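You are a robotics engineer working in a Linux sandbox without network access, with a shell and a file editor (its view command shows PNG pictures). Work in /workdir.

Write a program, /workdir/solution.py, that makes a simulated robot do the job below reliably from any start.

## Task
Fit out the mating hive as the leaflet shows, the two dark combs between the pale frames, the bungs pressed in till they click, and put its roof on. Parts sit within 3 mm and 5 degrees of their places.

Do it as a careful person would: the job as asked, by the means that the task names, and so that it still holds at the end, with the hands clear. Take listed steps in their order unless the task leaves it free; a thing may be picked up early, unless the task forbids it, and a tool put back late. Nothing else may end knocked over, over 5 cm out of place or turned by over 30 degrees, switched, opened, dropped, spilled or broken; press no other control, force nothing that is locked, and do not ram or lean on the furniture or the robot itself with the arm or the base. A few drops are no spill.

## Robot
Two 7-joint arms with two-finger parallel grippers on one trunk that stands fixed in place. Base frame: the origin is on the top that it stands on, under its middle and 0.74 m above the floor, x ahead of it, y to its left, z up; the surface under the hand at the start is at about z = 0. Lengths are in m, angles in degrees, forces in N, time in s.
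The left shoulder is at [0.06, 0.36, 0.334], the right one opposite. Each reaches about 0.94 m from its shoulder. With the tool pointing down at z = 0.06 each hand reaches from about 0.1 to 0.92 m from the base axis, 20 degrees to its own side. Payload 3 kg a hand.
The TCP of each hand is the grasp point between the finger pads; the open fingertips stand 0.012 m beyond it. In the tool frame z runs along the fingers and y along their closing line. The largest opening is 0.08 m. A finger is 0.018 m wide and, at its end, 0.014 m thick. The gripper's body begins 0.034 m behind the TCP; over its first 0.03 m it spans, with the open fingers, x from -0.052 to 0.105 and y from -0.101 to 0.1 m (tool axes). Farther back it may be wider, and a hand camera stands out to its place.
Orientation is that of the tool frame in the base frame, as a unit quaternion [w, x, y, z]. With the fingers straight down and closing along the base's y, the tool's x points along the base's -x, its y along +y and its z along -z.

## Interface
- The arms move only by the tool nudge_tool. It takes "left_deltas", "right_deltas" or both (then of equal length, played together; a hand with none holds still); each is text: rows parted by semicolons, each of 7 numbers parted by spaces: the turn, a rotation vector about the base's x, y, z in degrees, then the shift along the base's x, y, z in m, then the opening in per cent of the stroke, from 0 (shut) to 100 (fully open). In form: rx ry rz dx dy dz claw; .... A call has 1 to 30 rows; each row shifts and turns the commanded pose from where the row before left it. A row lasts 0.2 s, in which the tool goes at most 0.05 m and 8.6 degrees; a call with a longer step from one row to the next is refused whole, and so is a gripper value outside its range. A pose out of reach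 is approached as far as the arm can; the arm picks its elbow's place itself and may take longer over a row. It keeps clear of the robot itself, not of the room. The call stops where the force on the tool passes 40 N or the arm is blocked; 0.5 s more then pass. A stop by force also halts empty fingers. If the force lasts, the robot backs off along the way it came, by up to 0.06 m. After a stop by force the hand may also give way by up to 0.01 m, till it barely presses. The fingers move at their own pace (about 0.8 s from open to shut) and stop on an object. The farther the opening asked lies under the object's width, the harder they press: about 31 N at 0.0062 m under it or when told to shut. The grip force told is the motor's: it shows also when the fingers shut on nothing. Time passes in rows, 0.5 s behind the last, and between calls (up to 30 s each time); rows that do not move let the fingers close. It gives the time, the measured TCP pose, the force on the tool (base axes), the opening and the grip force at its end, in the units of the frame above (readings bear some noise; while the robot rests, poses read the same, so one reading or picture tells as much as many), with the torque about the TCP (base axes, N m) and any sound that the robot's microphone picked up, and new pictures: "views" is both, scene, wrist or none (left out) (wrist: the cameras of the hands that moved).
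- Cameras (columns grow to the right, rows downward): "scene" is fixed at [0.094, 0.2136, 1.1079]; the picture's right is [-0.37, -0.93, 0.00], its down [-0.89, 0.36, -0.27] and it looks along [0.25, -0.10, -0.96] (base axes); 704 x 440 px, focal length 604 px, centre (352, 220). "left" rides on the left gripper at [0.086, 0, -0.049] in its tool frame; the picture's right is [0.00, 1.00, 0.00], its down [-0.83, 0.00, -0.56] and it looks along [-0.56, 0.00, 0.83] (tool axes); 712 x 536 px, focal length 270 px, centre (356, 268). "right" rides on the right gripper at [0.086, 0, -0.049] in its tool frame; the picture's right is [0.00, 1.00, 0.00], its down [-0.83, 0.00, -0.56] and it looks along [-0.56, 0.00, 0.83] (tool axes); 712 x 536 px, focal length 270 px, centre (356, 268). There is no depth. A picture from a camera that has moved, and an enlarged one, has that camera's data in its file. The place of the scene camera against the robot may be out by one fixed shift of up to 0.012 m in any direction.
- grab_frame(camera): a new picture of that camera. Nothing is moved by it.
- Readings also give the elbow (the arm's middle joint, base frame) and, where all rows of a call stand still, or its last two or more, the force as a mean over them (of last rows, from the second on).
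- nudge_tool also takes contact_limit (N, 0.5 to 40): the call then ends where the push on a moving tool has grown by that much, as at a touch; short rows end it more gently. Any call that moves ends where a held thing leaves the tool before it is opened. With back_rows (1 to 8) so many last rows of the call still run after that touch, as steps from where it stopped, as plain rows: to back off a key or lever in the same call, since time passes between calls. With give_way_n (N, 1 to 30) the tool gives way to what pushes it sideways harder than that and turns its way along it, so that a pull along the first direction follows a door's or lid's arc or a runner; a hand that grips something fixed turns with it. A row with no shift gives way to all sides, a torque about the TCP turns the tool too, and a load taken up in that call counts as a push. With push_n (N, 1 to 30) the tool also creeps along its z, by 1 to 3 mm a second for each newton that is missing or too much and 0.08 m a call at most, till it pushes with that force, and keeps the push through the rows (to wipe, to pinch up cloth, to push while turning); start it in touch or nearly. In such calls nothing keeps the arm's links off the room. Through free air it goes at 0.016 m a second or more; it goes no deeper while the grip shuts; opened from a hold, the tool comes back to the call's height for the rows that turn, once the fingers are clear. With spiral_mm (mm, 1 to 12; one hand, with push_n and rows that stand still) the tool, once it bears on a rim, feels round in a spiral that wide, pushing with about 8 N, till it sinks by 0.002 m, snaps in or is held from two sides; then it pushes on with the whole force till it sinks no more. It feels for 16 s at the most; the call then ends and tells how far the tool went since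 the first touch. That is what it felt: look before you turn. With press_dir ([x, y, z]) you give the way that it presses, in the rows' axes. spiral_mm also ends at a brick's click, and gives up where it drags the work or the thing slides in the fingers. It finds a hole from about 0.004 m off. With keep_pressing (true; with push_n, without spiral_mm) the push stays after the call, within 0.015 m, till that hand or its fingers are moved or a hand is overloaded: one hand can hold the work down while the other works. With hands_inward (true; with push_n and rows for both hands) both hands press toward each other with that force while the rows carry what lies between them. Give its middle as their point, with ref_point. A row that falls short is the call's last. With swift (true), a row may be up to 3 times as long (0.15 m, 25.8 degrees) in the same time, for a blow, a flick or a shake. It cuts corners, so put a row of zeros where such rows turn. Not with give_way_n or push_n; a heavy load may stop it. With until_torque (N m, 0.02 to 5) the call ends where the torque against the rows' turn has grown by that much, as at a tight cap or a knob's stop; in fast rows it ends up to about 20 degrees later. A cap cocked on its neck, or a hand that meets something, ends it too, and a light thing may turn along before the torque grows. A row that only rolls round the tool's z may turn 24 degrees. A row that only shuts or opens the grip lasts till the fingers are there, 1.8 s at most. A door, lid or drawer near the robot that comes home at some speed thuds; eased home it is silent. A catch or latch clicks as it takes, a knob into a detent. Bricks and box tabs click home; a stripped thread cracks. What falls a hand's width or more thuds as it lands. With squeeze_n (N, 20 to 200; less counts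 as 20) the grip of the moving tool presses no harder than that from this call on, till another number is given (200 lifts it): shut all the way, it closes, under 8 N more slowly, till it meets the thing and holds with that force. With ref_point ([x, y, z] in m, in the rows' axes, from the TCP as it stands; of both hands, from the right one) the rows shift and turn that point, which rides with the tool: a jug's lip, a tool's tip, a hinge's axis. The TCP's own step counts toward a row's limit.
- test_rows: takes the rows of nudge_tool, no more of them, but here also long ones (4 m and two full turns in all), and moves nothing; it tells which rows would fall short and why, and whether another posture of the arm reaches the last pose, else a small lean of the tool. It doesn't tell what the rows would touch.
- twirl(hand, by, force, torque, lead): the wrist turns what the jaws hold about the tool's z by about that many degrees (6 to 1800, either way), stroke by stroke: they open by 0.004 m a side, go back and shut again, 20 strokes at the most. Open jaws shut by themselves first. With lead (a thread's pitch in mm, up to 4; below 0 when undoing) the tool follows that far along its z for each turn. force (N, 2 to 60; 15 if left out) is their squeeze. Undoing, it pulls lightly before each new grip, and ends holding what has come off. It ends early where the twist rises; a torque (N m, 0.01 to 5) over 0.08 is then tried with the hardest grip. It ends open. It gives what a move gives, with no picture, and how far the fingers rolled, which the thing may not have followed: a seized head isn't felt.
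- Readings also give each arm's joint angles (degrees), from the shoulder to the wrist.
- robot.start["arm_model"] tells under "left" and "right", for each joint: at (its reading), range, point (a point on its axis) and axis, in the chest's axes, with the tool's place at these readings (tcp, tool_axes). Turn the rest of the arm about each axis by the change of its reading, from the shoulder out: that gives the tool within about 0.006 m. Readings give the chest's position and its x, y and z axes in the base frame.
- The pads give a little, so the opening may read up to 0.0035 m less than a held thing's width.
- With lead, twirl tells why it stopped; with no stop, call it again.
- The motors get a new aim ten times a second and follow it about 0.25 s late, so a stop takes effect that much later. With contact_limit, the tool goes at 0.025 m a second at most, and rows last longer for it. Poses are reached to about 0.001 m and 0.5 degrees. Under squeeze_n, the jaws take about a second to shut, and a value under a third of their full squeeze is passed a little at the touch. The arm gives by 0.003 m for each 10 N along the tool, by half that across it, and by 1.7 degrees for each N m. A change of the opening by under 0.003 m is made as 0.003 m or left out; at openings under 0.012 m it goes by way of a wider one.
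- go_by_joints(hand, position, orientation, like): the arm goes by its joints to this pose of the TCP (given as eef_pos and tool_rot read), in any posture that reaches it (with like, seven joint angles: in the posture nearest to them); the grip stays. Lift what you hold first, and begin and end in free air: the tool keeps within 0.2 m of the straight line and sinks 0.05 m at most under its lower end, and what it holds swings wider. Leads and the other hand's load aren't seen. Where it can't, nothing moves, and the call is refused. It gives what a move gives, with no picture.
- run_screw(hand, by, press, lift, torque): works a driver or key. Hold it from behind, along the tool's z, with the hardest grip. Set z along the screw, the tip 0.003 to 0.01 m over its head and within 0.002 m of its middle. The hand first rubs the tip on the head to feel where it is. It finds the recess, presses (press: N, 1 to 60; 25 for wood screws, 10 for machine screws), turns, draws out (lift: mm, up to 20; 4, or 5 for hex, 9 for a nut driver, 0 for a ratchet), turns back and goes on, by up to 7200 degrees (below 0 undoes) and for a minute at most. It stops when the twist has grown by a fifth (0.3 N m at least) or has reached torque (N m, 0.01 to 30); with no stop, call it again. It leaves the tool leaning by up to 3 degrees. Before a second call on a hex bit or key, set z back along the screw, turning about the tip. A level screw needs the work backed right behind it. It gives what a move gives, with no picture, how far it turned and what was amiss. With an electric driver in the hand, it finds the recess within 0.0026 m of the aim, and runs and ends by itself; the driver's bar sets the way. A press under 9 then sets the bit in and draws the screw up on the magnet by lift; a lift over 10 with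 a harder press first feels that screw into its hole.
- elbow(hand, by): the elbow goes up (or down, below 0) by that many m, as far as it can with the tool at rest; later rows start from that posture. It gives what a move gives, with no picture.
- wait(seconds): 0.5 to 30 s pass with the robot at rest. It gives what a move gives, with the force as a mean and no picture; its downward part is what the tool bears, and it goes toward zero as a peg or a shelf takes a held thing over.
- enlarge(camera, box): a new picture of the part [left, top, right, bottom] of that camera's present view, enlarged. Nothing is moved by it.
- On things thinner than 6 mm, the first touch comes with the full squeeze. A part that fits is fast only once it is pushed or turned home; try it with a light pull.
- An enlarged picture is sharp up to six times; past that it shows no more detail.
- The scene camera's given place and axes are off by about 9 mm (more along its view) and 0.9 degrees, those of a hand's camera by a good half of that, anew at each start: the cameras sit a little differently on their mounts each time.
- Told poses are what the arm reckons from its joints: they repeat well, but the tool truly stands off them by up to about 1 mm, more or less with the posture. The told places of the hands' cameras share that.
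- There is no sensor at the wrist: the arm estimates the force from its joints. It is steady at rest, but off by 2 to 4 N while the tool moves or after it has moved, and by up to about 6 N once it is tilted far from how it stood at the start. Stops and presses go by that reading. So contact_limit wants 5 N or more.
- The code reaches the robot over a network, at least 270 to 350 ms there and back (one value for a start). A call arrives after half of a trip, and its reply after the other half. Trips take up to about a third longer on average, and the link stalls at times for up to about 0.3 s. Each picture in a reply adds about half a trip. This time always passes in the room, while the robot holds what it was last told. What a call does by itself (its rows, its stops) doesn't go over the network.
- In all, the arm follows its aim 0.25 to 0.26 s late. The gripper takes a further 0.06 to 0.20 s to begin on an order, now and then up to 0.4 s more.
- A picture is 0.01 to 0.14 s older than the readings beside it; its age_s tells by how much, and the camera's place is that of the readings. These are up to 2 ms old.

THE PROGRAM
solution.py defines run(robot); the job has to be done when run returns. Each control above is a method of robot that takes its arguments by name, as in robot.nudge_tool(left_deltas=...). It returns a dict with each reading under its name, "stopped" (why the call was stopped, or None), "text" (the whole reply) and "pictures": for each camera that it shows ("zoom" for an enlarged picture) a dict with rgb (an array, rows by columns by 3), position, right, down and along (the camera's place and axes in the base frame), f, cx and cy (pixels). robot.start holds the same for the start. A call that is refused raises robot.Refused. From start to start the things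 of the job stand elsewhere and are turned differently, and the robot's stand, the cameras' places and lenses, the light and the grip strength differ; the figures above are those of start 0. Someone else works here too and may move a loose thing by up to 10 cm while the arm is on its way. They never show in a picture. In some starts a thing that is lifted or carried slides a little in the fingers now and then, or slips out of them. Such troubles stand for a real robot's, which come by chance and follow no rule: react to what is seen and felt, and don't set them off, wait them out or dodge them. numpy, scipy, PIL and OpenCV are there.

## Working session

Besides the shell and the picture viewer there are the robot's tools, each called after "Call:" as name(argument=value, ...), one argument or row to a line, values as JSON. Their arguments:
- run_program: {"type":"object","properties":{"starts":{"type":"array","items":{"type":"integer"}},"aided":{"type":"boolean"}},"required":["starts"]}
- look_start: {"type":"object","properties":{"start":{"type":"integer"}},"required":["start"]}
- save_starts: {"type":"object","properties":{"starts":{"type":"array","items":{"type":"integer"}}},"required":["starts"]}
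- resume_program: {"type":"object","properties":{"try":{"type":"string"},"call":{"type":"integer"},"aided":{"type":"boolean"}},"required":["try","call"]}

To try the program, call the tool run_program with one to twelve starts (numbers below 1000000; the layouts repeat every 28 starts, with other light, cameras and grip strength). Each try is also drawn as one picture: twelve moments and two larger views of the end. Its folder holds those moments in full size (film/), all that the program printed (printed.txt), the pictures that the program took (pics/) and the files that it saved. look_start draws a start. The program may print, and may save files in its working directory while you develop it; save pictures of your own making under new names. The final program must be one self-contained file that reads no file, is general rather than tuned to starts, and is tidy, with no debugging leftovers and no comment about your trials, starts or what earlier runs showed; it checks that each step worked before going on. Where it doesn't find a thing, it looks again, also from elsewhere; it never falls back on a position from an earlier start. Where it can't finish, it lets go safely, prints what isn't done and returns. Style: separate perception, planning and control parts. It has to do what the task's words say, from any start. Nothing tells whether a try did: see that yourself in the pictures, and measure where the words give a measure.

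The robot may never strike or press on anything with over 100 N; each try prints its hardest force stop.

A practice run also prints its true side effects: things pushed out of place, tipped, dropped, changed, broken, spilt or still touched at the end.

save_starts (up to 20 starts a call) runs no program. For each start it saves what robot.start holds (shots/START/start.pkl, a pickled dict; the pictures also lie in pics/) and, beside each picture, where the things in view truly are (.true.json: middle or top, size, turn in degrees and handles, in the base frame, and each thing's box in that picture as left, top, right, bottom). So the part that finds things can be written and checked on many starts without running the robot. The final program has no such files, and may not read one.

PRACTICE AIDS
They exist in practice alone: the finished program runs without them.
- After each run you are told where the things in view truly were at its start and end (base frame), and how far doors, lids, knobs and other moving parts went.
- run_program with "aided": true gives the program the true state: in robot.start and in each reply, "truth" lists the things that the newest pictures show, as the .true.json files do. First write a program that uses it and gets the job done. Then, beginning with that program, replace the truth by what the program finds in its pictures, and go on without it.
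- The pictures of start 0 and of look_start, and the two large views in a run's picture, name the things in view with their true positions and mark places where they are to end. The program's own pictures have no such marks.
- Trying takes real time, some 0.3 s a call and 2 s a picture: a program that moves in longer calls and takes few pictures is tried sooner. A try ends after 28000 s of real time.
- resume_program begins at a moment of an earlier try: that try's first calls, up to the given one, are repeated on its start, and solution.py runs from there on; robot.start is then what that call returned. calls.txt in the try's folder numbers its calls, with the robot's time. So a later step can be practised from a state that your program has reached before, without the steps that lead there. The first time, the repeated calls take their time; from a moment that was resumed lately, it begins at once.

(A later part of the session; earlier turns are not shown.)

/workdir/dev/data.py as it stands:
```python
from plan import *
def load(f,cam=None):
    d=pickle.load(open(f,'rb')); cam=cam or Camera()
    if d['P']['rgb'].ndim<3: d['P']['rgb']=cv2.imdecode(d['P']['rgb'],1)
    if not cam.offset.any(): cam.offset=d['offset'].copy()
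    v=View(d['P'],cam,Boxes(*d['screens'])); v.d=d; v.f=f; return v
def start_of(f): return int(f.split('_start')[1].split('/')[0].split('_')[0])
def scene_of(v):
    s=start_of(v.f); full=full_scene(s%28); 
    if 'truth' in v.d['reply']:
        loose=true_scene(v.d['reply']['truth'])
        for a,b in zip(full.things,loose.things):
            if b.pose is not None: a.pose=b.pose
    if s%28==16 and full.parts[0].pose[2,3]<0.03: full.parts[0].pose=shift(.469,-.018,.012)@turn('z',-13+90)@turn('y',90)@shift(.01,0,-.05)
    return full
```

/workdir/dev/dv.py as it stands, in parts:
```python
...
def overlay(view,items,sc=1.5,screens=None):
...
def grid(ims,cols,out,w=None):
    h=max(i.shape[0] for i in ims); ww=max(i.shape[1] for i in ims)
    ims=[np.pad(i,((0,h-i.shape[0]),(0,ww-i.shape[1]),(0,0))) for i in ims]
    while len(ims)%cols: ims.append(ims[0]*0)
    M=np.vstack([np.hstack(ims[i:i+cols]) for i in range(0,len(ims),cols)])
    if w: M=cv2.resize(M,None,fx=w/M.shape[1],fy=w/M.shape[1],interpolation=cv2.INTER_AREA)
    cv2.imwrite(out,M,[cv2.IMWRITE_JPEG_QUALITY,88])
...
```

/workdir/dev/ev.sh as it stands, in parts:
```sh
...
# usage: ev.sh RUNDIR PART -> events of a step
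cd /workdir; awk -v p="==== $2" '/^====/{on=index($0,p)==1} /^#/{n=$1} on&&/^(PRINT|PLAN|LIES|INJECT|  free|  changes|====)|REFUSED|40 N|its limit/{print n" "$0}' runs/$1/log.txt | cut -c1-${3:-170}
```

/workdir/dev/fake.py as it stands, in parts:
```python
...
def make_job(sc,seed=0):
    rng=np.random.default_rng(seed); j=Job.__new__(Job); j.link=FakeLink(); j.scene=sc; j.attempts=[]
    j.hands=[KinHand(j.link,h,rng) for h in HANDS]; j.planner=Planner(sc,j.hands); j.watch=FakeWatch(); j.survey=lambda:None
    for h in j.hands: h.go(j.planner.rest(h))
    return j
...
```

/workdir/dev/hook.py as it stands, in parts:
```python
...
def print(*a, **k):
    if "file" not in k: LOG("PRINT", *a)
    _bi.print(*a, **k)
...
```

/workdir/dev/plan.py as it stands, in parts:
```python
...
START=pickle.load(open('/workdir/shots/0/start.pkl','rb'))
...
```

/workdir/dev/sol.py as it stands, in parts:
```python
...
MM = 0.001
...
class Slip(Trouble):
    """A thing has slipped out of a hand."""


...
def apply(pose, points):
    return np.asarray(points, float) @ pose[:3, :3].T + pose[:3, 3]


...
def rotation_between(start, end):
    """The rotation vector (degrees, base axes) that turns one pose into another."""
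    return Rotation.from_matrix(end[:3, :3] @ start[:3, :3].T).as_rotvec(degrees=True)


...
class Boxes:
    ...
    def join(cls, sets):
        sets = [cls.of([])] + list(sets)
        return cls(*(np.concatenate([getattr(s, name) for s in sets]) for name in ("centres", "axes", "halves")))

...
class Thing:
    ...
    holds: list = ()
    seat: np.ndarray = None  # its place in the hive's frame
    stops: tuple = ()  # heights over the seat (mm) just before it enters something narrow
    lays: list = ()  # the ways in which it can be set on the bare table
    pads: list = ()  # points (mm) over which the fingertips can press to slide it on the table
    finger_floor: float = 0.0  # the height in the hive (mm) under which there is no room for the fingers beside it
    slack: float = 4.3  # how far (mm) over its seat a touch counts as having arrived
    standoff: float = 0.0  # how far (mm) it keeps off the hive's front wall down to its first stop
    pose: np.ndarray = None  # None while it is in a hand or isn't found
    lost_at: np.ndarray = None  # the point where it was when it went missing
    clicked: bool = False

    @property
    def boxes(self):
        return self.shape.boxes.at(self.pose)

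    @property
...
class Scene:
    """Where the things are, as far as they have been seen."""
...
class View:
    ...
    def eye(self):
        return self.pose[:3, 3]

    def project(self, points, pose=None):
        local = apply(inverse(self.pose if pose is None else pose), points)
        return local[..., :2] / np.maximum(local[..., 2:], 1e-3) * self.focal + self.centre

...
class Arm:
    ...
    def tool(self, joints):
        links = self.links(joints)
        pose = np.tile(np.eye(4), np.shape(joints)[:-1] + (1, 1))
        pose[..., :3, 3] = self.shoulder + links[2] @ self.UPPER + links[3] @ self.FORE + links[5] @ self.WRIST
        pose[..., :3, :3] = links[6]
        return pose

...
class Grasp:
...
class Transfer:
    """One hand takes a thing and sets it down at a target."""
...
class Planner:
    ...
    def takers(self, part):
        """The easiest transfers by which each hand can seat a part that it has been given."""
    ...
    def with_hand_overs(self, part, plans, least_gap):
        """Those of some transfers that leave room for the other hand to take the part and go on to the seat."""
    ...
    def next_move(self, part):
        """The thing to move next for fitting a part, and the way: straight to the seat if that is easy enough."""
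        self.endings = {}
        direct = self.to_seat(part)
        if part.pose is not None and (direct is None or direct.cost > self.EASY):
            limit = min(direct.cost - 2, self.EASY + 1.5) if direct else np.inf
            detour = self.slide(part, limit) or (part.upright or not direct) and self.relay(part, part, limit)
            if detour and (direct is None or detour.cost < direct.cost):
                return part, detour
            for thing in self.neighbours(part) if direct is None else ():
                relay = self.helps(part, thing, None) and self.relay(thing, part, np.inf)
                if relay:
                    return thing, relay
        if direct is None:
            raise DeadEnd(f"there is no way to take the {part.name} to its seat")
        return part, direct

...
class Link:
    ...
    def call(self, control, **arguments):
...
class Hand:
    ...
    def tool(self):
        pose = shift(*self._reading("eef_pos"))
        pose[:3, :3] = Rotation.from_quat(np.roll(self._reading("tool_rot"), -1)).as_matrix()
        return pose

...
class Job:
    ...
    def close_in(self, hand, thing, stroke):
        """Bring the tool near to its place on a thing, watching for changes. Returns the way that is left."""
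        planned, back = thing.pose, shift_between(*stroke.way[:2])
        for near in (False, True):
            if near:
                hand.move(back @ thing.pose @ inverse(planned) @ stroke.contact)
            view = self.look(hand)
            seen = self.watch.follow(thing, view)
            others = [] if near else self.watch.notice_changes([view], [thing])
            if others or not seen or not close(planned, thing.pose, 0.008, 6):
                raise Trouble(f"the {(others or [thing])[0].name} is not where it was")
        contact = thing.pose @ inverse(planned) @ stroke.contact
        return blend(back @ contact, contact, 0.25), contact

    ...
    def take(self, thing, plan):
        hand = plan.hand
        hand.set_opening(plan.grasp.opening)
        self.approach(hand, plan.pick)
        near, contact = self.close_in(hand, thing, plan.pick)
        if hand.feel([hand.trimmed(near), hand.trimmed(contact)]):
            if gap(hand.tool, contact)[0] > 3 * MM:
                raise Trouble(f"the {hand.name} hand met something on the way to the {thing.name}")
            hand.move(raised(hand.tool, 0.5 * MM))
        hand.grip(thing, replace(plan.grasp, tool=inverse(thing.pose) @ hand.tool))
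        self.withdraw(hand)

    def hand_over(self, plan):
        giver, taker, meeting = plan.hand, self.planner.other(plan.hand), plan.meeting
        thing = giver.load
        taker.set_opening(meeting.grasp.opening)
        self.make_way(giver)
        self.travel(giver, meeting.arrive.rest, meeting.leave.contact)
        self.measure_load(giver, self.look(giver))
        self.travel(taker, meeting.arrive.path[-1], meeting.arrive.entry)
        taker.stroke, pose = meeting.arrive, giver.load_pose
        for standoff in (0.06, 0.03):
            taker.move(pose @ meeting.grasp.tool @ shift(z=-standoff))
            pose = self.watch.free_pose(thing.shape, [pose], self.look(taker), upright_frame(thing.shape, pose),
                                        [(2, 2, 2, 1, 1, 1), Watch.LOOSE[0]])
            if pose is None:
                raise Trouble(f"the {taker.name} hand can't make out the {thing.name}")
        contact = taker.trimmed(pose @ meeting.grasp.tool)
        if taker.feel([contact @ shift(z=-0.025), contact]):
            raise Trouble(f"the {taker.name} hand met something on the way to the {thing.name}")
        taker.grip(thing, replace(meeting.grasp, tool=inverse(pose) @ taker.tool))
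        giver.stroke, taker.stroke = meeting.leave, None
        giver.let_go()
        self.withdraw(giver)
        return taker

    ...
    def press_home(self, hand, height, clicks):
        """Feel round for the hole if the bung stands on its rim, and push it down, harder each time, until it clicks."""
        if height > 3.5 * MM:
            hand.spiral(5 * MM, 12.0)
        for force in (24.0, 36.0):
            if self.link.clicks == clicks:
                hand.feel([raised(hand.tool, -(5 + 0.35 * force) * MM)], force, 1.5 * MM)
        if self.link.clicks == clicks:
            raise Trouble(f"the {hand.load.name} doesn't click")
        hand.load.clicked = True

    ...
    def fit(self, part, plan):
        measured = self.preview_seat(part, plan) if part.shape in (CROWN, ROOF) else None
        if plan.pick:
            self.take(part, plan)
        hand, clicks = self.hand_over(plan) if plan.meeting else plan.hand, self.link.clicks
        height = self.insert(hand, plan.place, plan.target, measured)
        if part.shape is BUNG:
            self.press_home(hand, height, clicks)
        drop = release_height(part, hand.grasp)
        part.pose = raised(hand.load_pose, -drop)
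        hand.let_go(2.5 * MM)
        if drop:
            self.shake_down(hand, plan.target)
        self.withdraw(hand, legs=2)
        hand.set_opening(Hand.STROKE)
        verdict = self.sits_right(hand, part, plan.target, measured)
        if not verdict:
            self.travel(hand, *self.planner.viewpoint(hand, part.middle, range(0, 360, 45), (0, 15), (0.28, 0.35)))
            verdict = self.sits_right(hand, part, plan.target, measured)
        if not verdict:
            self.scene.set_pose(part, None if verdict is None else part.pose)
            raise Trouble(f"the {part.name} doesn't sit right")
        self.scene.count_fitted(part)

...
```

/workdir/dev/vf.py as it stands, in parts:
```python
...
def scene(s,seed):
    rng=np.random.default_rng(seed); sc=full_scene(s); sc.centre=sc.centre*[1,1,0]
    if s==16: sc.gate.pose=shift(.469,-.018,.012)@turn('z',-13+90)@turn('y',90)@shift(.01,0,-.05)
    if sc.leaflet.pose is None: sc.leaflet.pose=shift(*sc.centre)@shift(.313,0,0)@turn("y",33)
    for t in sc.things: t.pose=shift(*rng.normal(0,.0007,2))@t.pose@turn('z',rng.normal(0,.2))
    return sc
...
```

View /tmp/m.jpg

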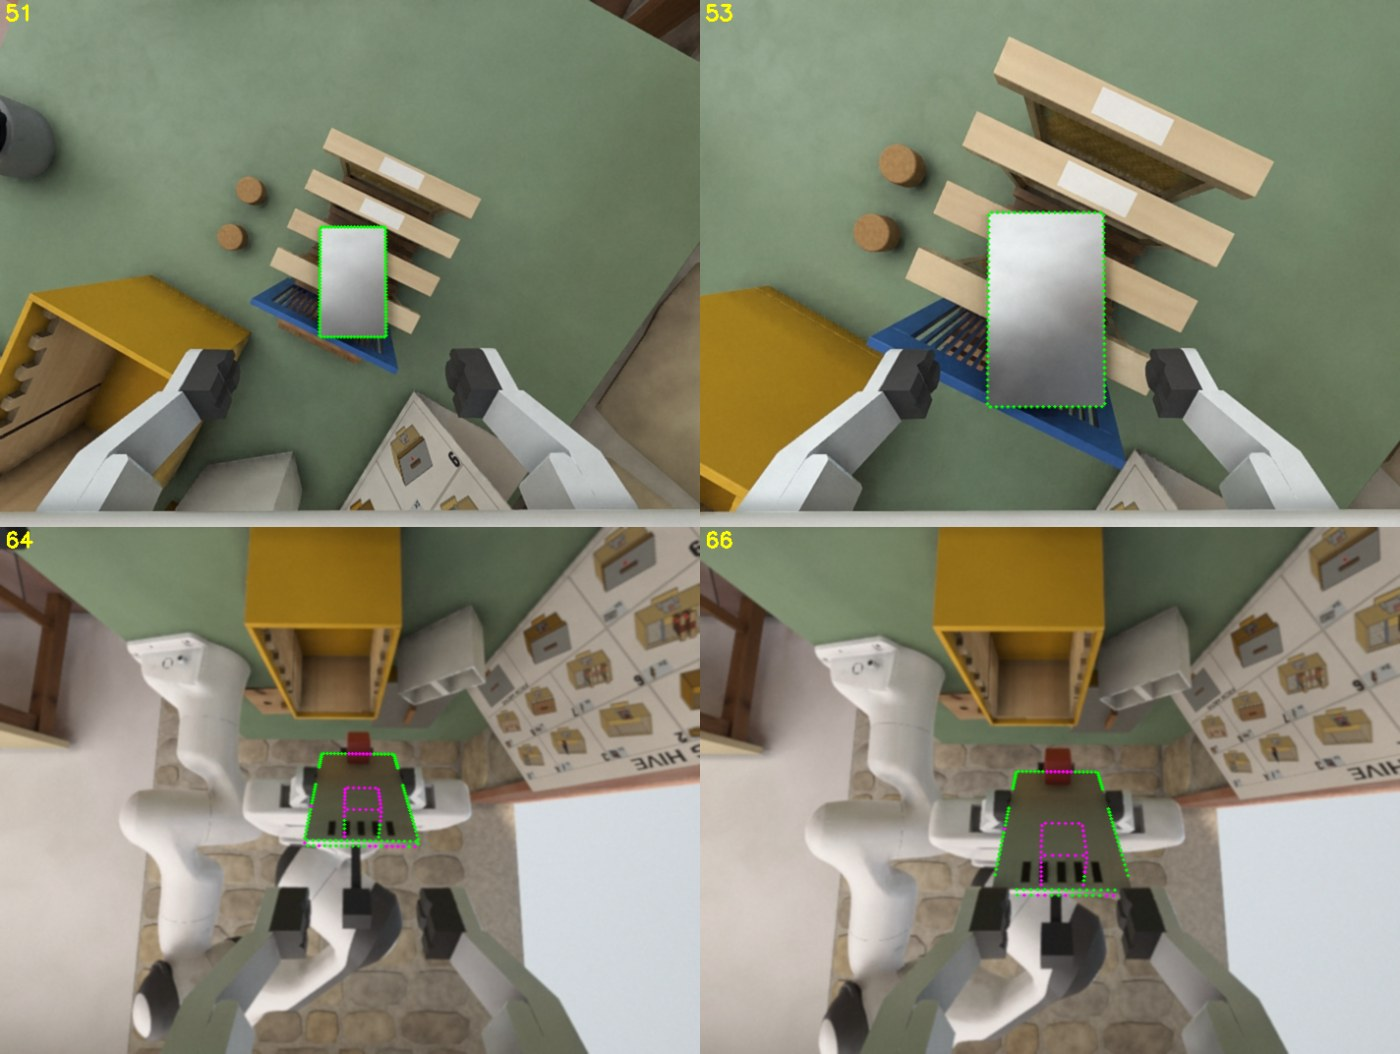

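```bash
cd /workdir; cat > dev/falls.py <<'EOF'
# falls.py RUNNO -> one line per injected/real fall: where it lay and what followed
import re,sys,glob
for d in sorted(glob.glob(f'/workdir/runs/{sys.argv[1]}_start*')):
    part=n=''; steps=[]
    for l in open(d+'/log.txt'):
        if l.startswith('===='): part=l.split('(')[0][5:].strip(); steps.append([part,[],False])
        if l.startswith('#'): n=l.split()[0]
        if not steps: continue
        e=steps[-1][1]
        if 'slipped out' in l: e.append('SLIP'+n)
        elif l.startswith('PRINT FAILED'): steps[-1][2]=True
        elif l.startswith('PRINT'): e.append({'there is no way to take':'noway',"isn't found":'lost','not where':'moved','missed':'miss','refused':'refused','met something':'met',"can't make":'unseen',"doesn't sit":'sit',"doesn't click":'noclick'}.get(next((k for k in ('there is no way to take',"isn't found",'not where','missed','refused','met something',"can't make","doesn't sit","doesn't click") if k in l),''),l.split(':',1)[-1].strip()[:30]))
        elif l.startswith('LIES') and 'SLIP' in ''.join(e[-1:]): e.append(re.sub(r'\s+',' ',l.split('mid')[1].strip()).replace('. ',' ').replace('[ ','['))
        elif l.startswith('PLAN'): e.append(l.split()[1]+('+meet' if 'MEET' in l else '')+('' if part in l else '*'))
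    for p,e,f in steps:
        if (len(sys.argv)<3 or re.search(sys.argv[2],p)) and (f or len(sys.argv)>3): print(d[-4:],p,'FAIL' if f else 'ok',' '.join(e)[:230])
EOF
dev/py falls.py 031 'excl|feeder|roof' all; dev/py falls.py 031 'comb|pale|bung'
```

```text
1008 excluder FAIL fit SLIP#75 fit SLIP#98 [373 -253 29.] up [-0.2 0.96 -0.19] noway noway noway
1008 feeder FAIL noway relay miss relay moved noway noway
1008 roof ok fit SLIP#856 fit gate, excluder, feeder, first 
1011 excluder FAIL fit SLIP#97 [544 -137 4.] up [-0 1 0.01] noway noway noway
1011 feeder ok fit moved fit SLIP#140 [475 -375 74.] up [0 -1 0.] relay fit
1011 roof ok fit SLIP#726 fit gate, excluder, first pale fra
1014 excluder ok fit SLIP#138 [704 -612 56.] up [0 -0.01 -1 ] fit+meet moved fit+meet moved fit+meet moved fit+meet moved fit+meet moved fit+meet moved fit+meet refused fit refused fit refused fit
1014 feeder ok fit moved fit moved fit SLIP#291 relay fit
1014 roof ok fit SLIP#859 fit second comb, first pale frame,
1017 excluder ok fit SLIP#172 [290 -144 155.] up [-0.72 0 -0.69] fit+meet
1017 feeder FAIL noway noway noway
1017 roof ok fit SLIP#661 fit gate, feeder, second bung.
1020 excluder ok fit SLIP#101 fit
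1020 feeder ok fit SLIP#148 fit
1020 roof ok fit SLIP#521 fit second comb, first pale frame,
1023 excluder ok fit SLIP#316 [340 -114 56.] up [-0 -0 -1.] fit+meet refused fit+meet refused fit SLIP#360
1023 feeder ok fit+meet moved fit SLIP#390 fit
1023 roof ok fit SLIP#921 fit gate, first pale frame.
1026 excluder FAIL fit SLIP#139 [505 247 22.] up [0 -0.94 0.33] noway noway noway
1026 feeder ok relay SLIP#177 relay fit
1026 roof FAIL fit SLIP#642 [588 35 24.] up [0.25 -0 -0.97] fit+meet miss fit+meet refused fit+meet refused fit+meet refused fit+meet refused fit+meet refused fit+meet refused fit+meet refused fit+meet refused fit+meet refused fit+meet refused f
1029 excluder FAIL fit SLIP#103 [538 84 3.] up [0 -1 -0.] noway noway noway
1029 feeder ok fit SLIP#142 fit
1029 roof ok fit SLIP#800 fit gate, excluder, first bung.
1032 excluder FAIL fit SLIP#247 [381 -400 11.] up [-0 1 0.] noway noway noway
1032 feeder ok fit SLIP#286 fit
1032 roof ok fit excluder, first comb, second p
1008 first pale frame FAIL fit SLIP#284 [402 46 13.] up [0.03 0.01 -1 ] fit+meet moved fit moved lost lost lost
1008 second bung FAIL fit SLIP#575 fit SLIP#600 fit moved fit moved noway fit+meet moved fit noclick fit noclick fit noclick fit noclick fit noclick fit noclick fit noclick fit noclick
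1011 first pale frame FAIL fit SLIP#330 [321 -59 95.] up [0 0.01 1 ] noway noway noway
1011 second pale frame FAIL fit SLIP#371 [322 -58 97.] up [-0 -0 1.] noway noway noway
1011 first bung FAIL lost lost relay moved fit+meet moved noway
1011 second bung FAIL noway lost lost
1014 second comb FAIL fit SLIP#409 lost lost lost
1014 first pale frame FAIL fit SLIP#507 lost lost lost
1014 second bung FAIL fit met fit the right hand was stopped: st fit moved fit met fit met fit the right hand was stopped: st fit met fit moved fit moved noway noway noway
1017 second bung FAIL fit SLIP#575 [241 -79 12.] up [0.04 -0.02 -1 ] noway relay moved noway noway
1020 second comb FAIL fit SLIP#251 [327 -106 95.] up [0 -0.01 1 ] noway noway noway
1020 first pale frame FAIL fit SLIP#292 [327 -106 96.] up [-0.02 -0.77 0.64] noway noway noway
1020 second bung FAIL fit moved noway noway noway
1023 first pale frame FAIL fit SLIP#540 fit SLIP#564 lost lost lost
1029 first bung FAIL fit SLIP#482 [440 186 17.] up [0.08 0.93 0.37] noway noway fit moved noway
1032 first comb FAIL fit SLIP#335 lost lost lost
1032 second pale frame FAIL fit SLIP#608 lost lost lost
1032 first bung FAIL fit SLIP#907 fit SLIP#928 [341 171 17.] up [-0.08 0.76 0.65] relay fit moved fit noclick fit the crown board isn't seen whe fit the crown board isn't seen whe fit the crown board isn't seen whe fit the crown board isn't seen whe f
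1032 second bung FAIL fit moved fit SLIP#1157 fit the crown board isn't seen whe fit the crown board isn't seen whe fit the crown board isn't seen whe fit the crown board isn't seen whe fit SLIP#1233 fit moved fit+meet the crown board isn't seen whe fi
```

```bash
cd /workdir; cat > dev/fall.py <<'EOF'
# fall.py cols RUN:call[:k] ... -> crops of the k-th picture after a call
from data import *
import glob
ims=[]
for a in sys.argv[2:]:
    r,n,*k=a.split(':'); d=glob.glob(f'/workdir/runs/{r.split("/")[0]}_start{r.split("/")[1]}')[0]
    ns=sorted(int(f.split('/v')[-1][:-4]) for f in glob.glob(d+'/v*.pkl')); ns=[x for x in ns if x>=int(n)]
    if not ns: print('none',a); continue
    m=ns[int(k[0]) if k else 0]
    im=load(f'{d}/v{m:03d}.pkl').d['P']['rgb'][...,::-1][120:400,190:520].copy()
    im=cv2.resize(im,None,fx=1.4,fy=1.4,interpolation=cv2.INTER_CUBIC)
    cv2.putText(im,f'{r} {m}',(3,18),0,0.6,(0,255,255),2); ims.append(im)
grid(ims,int(sys.argv[1]),'/tmp/m.jpg',462*int(sys.argv[1]))
EOF
dev/py fall.py 3 031/1017:128:1 031/1023:51:1 031/1029:67:1 031/1023:246:0 028/183:53:1 031/1008:98:1 031/1026:139:1 031/1032:247:1 031/1014:138:1
```

```text
(no output)
```

View /tmp/m.jpg

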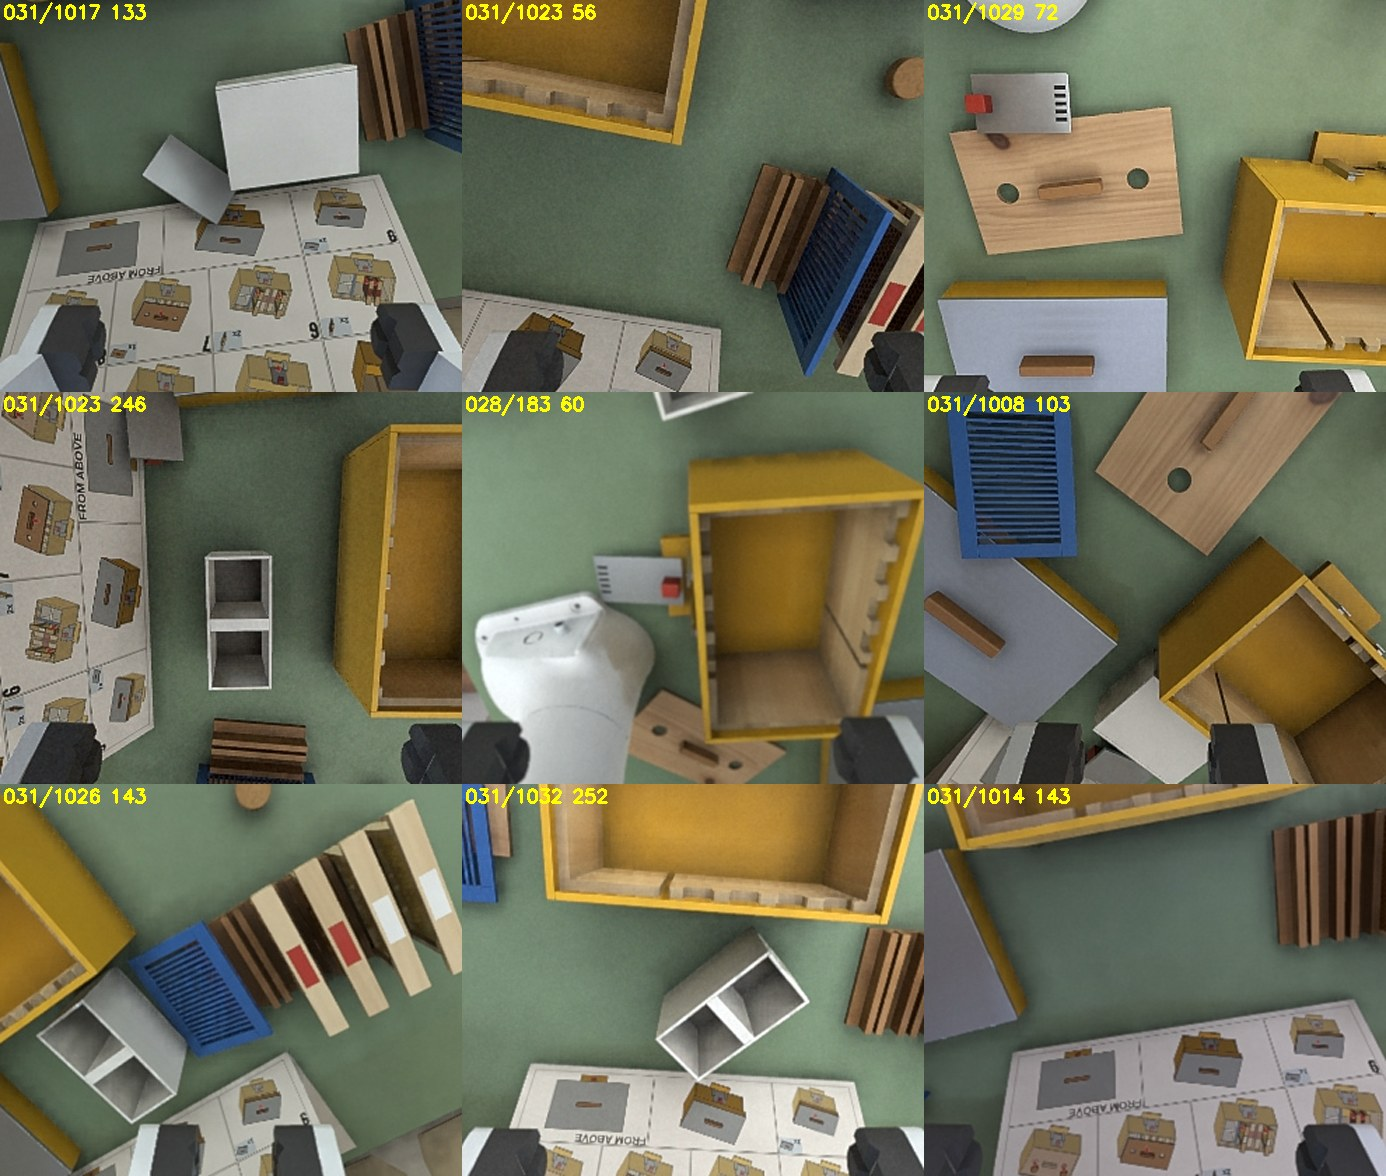

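```bash
cd /workdir; cat dev/plan.py | head -50; cat > dev/case.py <<'EOF'
# case.py RUN/START:call ... -> plan from a saved state
from fake import *
import glob
def case(a):
    r,n=a.split(':'); d=glob.glob(f'/workdir/runs/{r.split("/")[0]}_start{r.split("/")[1]}')[0]
    st=pickle.load(open(f'{d}/state_{int(n):04d}.pkl','rb')); sc=Scene(); by={t.name:t for t in sc.things}
    for k,p in st['poses'].items(): by[k].pose=p
    for k,p in st['seats'].items():
        if k in by: by[k].seat=p
    sc.centre,sc.fitted=st['centre'],[by[k] for k in st['fitted']]
    j=make_job(sc)
    for h,held in zip(j.hands,st['held']):
        h.q=np.array(st['reply'][h.name+'_joint angles']); h.aim=h.tool
        if held:
            h.load=by[held[0]]; h.grasp=Grasp(h.load.holds[min(held[1],len(h.load.holds)-1)],held[2],0); h.w=h.grasp.hold.width*MM
    return j,by[st['part']]
def show(T): return f"{(T[:3,3]*1000).round()} up {T[2,:3].round(2)}"
def tell(thing,p):
    if isinstance(p,Slide): return f"slide {thing.name} {p.hand.name} cost {p.cost:.1f} by {((apply(p.motion,thing.middle)-thing.middle)*1000).round()} turn {rotation_between(np.eye(4),p.motion)[2]:.0f}"
    if not isinstance(p,Transfer): return f"{type(p).__name__} {thing.name} {p.hand.name} cost {p.cost:.1f}"
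    return f"{'fit' if p.final else 'relay'} {thing.name} {p.hand.name} cost {p.cost:.1f} {p.grasp.hold.point} w{p.grasp.hold.width} {'MEET' if p.meeting else ''} {'' if p.final else show(p.target)}"
def one_case(a):
    j,part=case(a); t0=time.time()
    try: r=tell(*j.planner.next_move(part))
    except Trouble as e: r='NOWAY'
    return f"{a} {part.name}: {r} {time.time()-t0:.0f}s"
if __name__=='__main__':
    from multiprocessing import Pool
    for r in Pool(2).imap(one_case,sys.argv[1:]): print(r,flush=True)
EOF
cat > /tmp/t.py <<'EOF'
from case import *
j,part=case('031/1011:71'); P=j.planner; h=j.hands[1]
print(h.load, ) if 0 else print(h.load.name,h.grasp.hold,h.grasp.tool.round(3))
print('takers',len(P.takers(part)))
pl=P.with_hand_overs(part,[Transfer(h,h.grasp,0.)],2*MM); print(len(pl))
for t in j.scene.things: print(t.name, None if t.pose is None else show(t.pose))
EOF
dev/py /tmp/t.py
```

```text
import sys; sys.path.insert(0,'/workdir/dev')
from dv import *
START=pickle.load(open('/workdir/shots/0/start.pkl','rb'))
def truth_of(s):
    T={}
    for c in ['scene','left','right']:
        for t in json.load(open(f'/workdir/shots/{s%28}/pics/000_{c}.true.json'))['things']: T[(t['name'],tuple(t['centre']))]=t
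    return list(T.values())
def true_pose(t):
    n,c,yaw=t['name'],np.array(t['centre']),t['yaw']
    if n=='mating hive': return shift(c[0],c[1],0)@turn('z',yaw+90)@shift(.0175,0,0)
    if n=='entrance gate': return shift(*c)@turn('z',yaw+90)@turn('y',-t['tilt'] if t['tilt']<85 else 90)@shift(0.01,0,-.05)
    if n=='leaflet': return shift(c[0],c[1],0)@turn('z',yaw+90)@shift(-.0965,0,0)@turn('y',33)
    return shift(c[0],c[1],t['foot_top_z'][0])@turn('z',yaw+90)
NAMES={'mating hive':['hive'],'frame rack':['rack'],'leaflet':['leaflet'],'entrance gate':['gate'],'queen excluder':['excluder'],'syrup feeder':['feeder'],'comb frame':['first comb','second comb'],'foundation frame':['first pale frame','second pale frame'],'crown board':['crown board'],'cork bung':['first bung','second bung'],'hive roof':['roof']}
def true_scene(tr):
    sc=Scene(); by={t.name:t for t in sc.things}; used={}
    for t in sorted(tr,key=lambda t:t['centre'][1]):
        k=used.get(t['name'],0); used[t['name']]=k+1
        if k<len(NAMES[t['name']]): by[NAMES[t['name']][k]].pose=true_pose(t)
    if sc.hive.pose is not None: sc.centre=sc.hive.pose[:3,3]
    return sc
class FakeHand:
    def __init__(s,name):
        s.name=name; s.arm=Arm(START['arm_model'][name],np.array(START['chest position'])); s.joints=np.array(START[name+'_joint angles']); s.side=np.sign(s.arm.shoulder[1]); s.width=.08; s.load=None; s.body=hand_boxes(.08); s.mount=inverse(toolpose(START,name))@camera_pose(START['pictures'][name])
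def tilt_of(T): return np.degrees(np.arcsin(T[2,0]))
def full_scene(s):
    tr=truth_of(s)
    if s==5: tr.append(dict(name='mating hive',centre=[.258,-0.1,.069],yaw=-90))
    if s==14: tr.append(dict(name='entrance gate',centre=[.158,.175,.004],yaw=-45,tilt=76))
    if s==19: tr.append(dict(name='crown board',centre=[.2,-.42,.013],yaw=0,foot_top_z=[0,.026]))
    if s==20: tr.append(dict(name='cork bung',centre=[.3,.3,.012],yaw=0,foot_top_z=[0,.023]))
    return true_scene(tr)
def desc(t): return f"{t.hand.name[0]} {t.cost:.1f} t{round(tilt_of(t.pick.contact))}"+(f" m{t.meeting.arrive.cost+t.meeting.leave.cost:.1f}" if t.meeting else '')
import signal
class Slow(Exception): pass
def _alarm(*a): raise Slow()
def play(sc,limit=40,verbose=4):
    hands=[FakeHand(h) for h in HANDS]; P=Planner(sc,hands); out=[]; signal.signal(signal.SIGALRM,_alarm)
    for p in sc.parts:
        n=p.name.split()[-1][:4]
        for k in range(4 if p.pose is not None else 0):
            t0=time.time(); signal.alarm(limit); keep=[(t,t.pose) for t in sc.things]
            try: thing,t=P.next_move(p)
            except (Slow,Trouble) as e:
                for x,q in keep: x.pose=q
                out.append(f"{n} FAIL({type(e).__name__} {time.time()-t0:.0f}s)"); break
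            finally: signal.alarm(0)
            dt=f" [{time.time()-t0:.0f}s]" if time.time()-t0>6 else ""
            if isinstance(t,Slide): out.append(f"{n}: slide {thing.name} {t.hand.name[0]} {t.cost:.1f} {((t.motion@thing.pose-thing.pose)[:2,3]*1e3).round()} {heading(t.motion[:,0]):.0f}{dt}"); thing.pose=t.motion@thing.pose
gate Hold(point=(0, 0, 35), axis=array([0., 1., 0.]), width=60, depth=12, spare=20, cost=0.5, fits=False, tilts=(0, 15, -15, 30, -30, 38, 45), flips=(1, -1)) [[ 0.609 -0.    -0.793  0.004]
 [ 0.003  1.     0.002  0.   ]
 [ 0.793 -0.003  0.609  0.035]
 [ 0.     0.     0.     1.   ]]
takers 4
1
hive [ 324. -200.   -0.] up [0. 0. 1.]
leaflet [ 643. -240.    2.] up [-0.55 -0.    0.84]
roof [ 512. -500.    1.] up [-0.    0.01  1.  ]
excluder [489.  25.   8.] up [ 0. -0.  1.]
first comb [486.  65.   8.] up [-0.  0.  1.]
second comb [483. 105.   8.] up [-0.  0.  1.]
first pale frame [480. 145.   8.] up [-0.  0.  1.]
second pale frame [478. 184.   8.] up [-0. -0.  1.]
rack [485.  85.   0.] up [0. 0. 1.]
crown board [ 195. -532.    2.] up [-0.  0.  1.]
feeder [ 511. -265.    0.] up [ 0. -0.  1.]
first bung [321. 100.   0.] up [ 0. -0.  1.]
second bung [327.  34.   0.] up [ 0. -0.  1.]
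gate None
```

```bash
cd /workdir; cat > dev/ovs.py <<'EOF'
# ovs.py RUN/START:statecall THING n... -> crops of pictures with the thing's pose (from that state) drawn
from data import *
import glob
r,n=sys.argv[1].split(':'); d=glob.glob(f'/workdir/runs/{r.split("/")[0]}_start{r.split("/")[1]}')[0]
st=pickle.load(open(f'{d}/state_{int(n):04d}.pkl','rb')); sc=Scene(); t=[t for t in sc.things if t.name==sys.argv[2]][0]; T=st['poses'][t.name]; ims=[]
for m in sys.argv[3:]:
    v=load(f'{d}/v{int(m):03d}.pkl'); im=overlay(v,[(t.shape,T)],sc=2.0); c=(v.project(apply(T,t.shape.middle)[None])[0]*2).astype(int)
    x,y=np.clip(c[0]-230,0,im.shape[1]-460),np.clip(c[1]-200,0,im.shape[0]-400); im=im[y:y+400,x:x+460].copy(); cv2.putText(im,m,(5,20),0,.7,(0,255,255),2); ims.append(im)
grid(ims,min(3,len(ims)),'/tmp/m.jpg',460*min(3,len(ims)))
EOF
ls runs/031_start1023 | grep -E '^v0(5|6|7).*pkl' | tr '\n' ' '; dev/py ovs.py 031/1023:60 gate 54 56 58 60 64 66;  grep -h -B1 -A0 "w=" runs/028_start*/log.txt >/dev/null; python3 - <<'EOF'
import re,glob,collections
D=collections.defaultdict(list)
for f in glob.glob('/workdir/runs/0[23][681]_start*/log.txt'):
    L=open(f).read().split('\n'); w=None
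    for i,l in enumerate(L):
        m=re.search(r'PLAN \w+ (.*?) (left|right) .* w(\d+)',l)
        if m: w=(m[1].split()[-1],int(m[3]),'MEET' in l); k=0
        if l.startswith('STEP take'): k=1
        elif w and k==1 and 'contact_limit' in l: k=2
        elif w and k==2 and 'nudge' in l:
            x=float(re.search(r'w=([\d.]+)',l)[1])
            if x<w[1]+3.5: D[w[:2]].append(round(x-w[1],1)); k=0
for k,v in sorted(D.items()): print(k,len(v),sorted(v)[:3],sorted(v)[-5:])
EOF
```

```text
v054.pkl v056.pkl v058.pkl v060.pkl v063.pkl v065.pkl v074.pkl v076.pkl ('board', 14) 30 [-14.0, -14.0, -0.4] [-0.1, -0.1, 0.1, 0.1, 0.1]
('bung', 34) 58 [-2.3, -2.3, -2.2] [-1.6, -1.6, -1.4, -1.3, -0.7]
('comb', 10) 5 [-1.2, -1.0, -0.1] [-1.2, -1.0, -0.1, -0.1, 0.0]
('comb', 20) 41 [-0.9, -0.9, -0.9] [-0.5, -0.5, -0.5, -0.4, 3.0]
('excluder', 6) 22 [-0.7, -0.6, -0.1] [0.1, 0.1, 0.1, 0.1, 0.1]
('feeder', 3) 2 [-3.0, -0.4] [-3.0, -0.4]
('feeder', 12) 29 [-12.0, -12.0, -12.0] [0.1, 0.1, 0.1, 0.2, 0.2]
('feeder', 63) 3 [-0.1, 0.0, 0.0] [-0.1, 0.0, 0.0]
('frame', 20) 45 [-1.1, -1.1, -1.0] [-0.6, -0.6, -0.6, -0.6, -0.6]
('gate', 4) 1 [-4.0] [-4.0]
('gate', 60) 32 [-60.0, -60.0, -1.1] [-0.5, 2.5, 2.7, 2.8, 3.0]
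('roof', 6) 1 [-6.0] [-6.0]
('roof', 16) 24 [-0.3, -0.2, -0.2] [0.0, 0.1, 0.1, 0.1, 0.1]Traceback (most recent call last):
  File "/workdir/dev/ovs.py", line 7, in <module>
    v=load(f'{d}/v{int(m):03d}.pkl'); im=overlay(v,[(t.shape,T)],sc=2.0); c=(v.project(apply(T,t.shape.middle)[None])[0]*2).astype(int)
  File "/workdir/dev/data.py", line 3, in load
    d=pickle.load(open(f,'rb')); cam=cam or Camera()
                  ~~~~^^^^^^^^
FileNotFoundError: [Errno 2] No such file or directory: '/workdir/runs/031_start1023/v064.pkl'
```

View /tmp/m.jpg

```text
The path /tmp/m.jpg does not exist. Please provide a valid path.
```

```bash
cd /workdir; dev/py ovs.py 031/1023:60 gate 54 56 58 60 63 65
```

```text
(no output)
```

View /tmp/m.jpg

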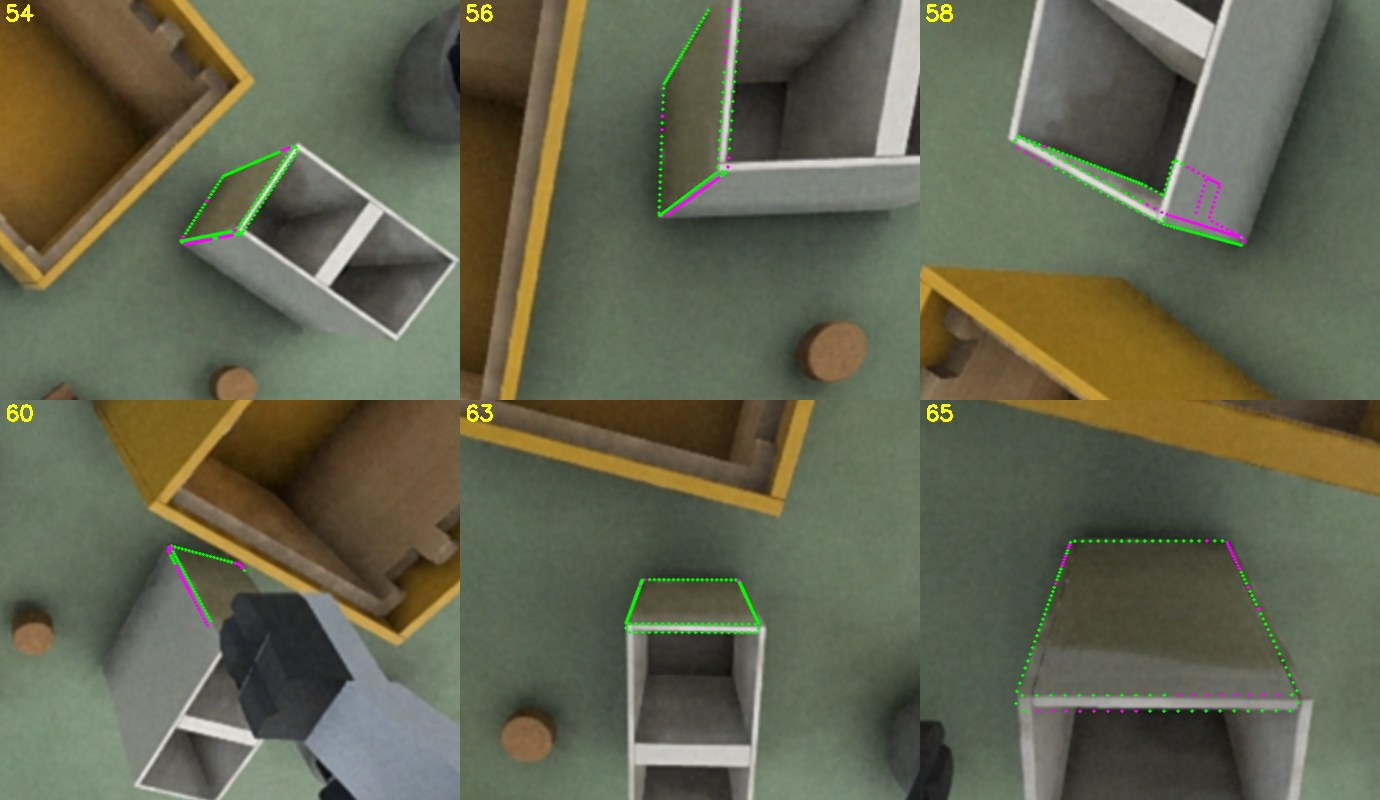

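```bash
cd /workdir; for s in 1008 1014 1023 1032; do echo $s $(ls runs/031_start$s/v*.pkl | wc -l) $(ls runs/031_start$s/v*.pkl | sed 's/.*\/v//;s/.pkl//' | sort -n | tail -1); done; cat dev/fcases.py; dev/py fall.py 3 031/1014:409:0 031/1014:409:1 031/1014:507:1 031/1032:335:1 031/1032:608:1 031/1023:564:1 031/1008:284:1 031/1011:330:1 031/1020:292:1
```

```text
1008 253 893
1014 259 895
1023 259 957
1032 375 1406
# FreeSearch on every look_round of some runs: fcases.py RUN...
from fs import *
import re,sol
for run in sys.argv[1:]:
    L=open(f'/workdir/runs/{run}/log.txt').read().split('\n'); ns=[]; part=''; seen=0
    for l in L:
        if l.startswith('===='): part=l[5:].split(' (')[0]
        if l.startswith('STEP look_round'): ns=[]
        m=re.match(r'#(\d+) .*grab_frame',l)
        if m: ns.append(int(m[1]))
        if l.startswith('  free '):
            fs=[f'/workdir/runs/{run}/v{n:03d}.pkl' for n in ns]
            if not all(map(os.path.exists,fs)) or seen>5: continue
            seen+=1; cams={}; views=[load(f,cams.setdefault(pickle.load(open(f,'rb'))['offset'].tobytes(),Camera())) for f in fs]
            sc=scene_from(views[-1]); shape=getattr(sol,l.split()[1]); th=next((t for t in sc.parts if t.shape is shape and t.pose is None),None)
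            if th is None: continue
            v=views[0]; c=v.eye+v.pose[:3,2]*(0.05-v.eye[2])/v.pose[2,2]
            t0=time.time(); fit=FreeSearch(th,views,sc).best(c[:2]-.22,c[:2]+.22,[sc.hive.pose@p.seat for p in sc.twins(th)],Watch.LOOSE[0])
            old=re.sub(' +',' ',l[7:]).split(' mid')[0]
            print(run[4:],ns[0],len(ns),old,'\n      ->',fit and f'sup {fit.support:.2f} n {fit.count} det {fit.detail} col {fit.colour:.2f} mid {apply(fit.pose,shape.middle).round(3)} z {fit.pose[:3,2].round(2)} x {fit.pose[:3,0].round(2)}',f'{time.time()-t0:.1f}s',flush=True)
```

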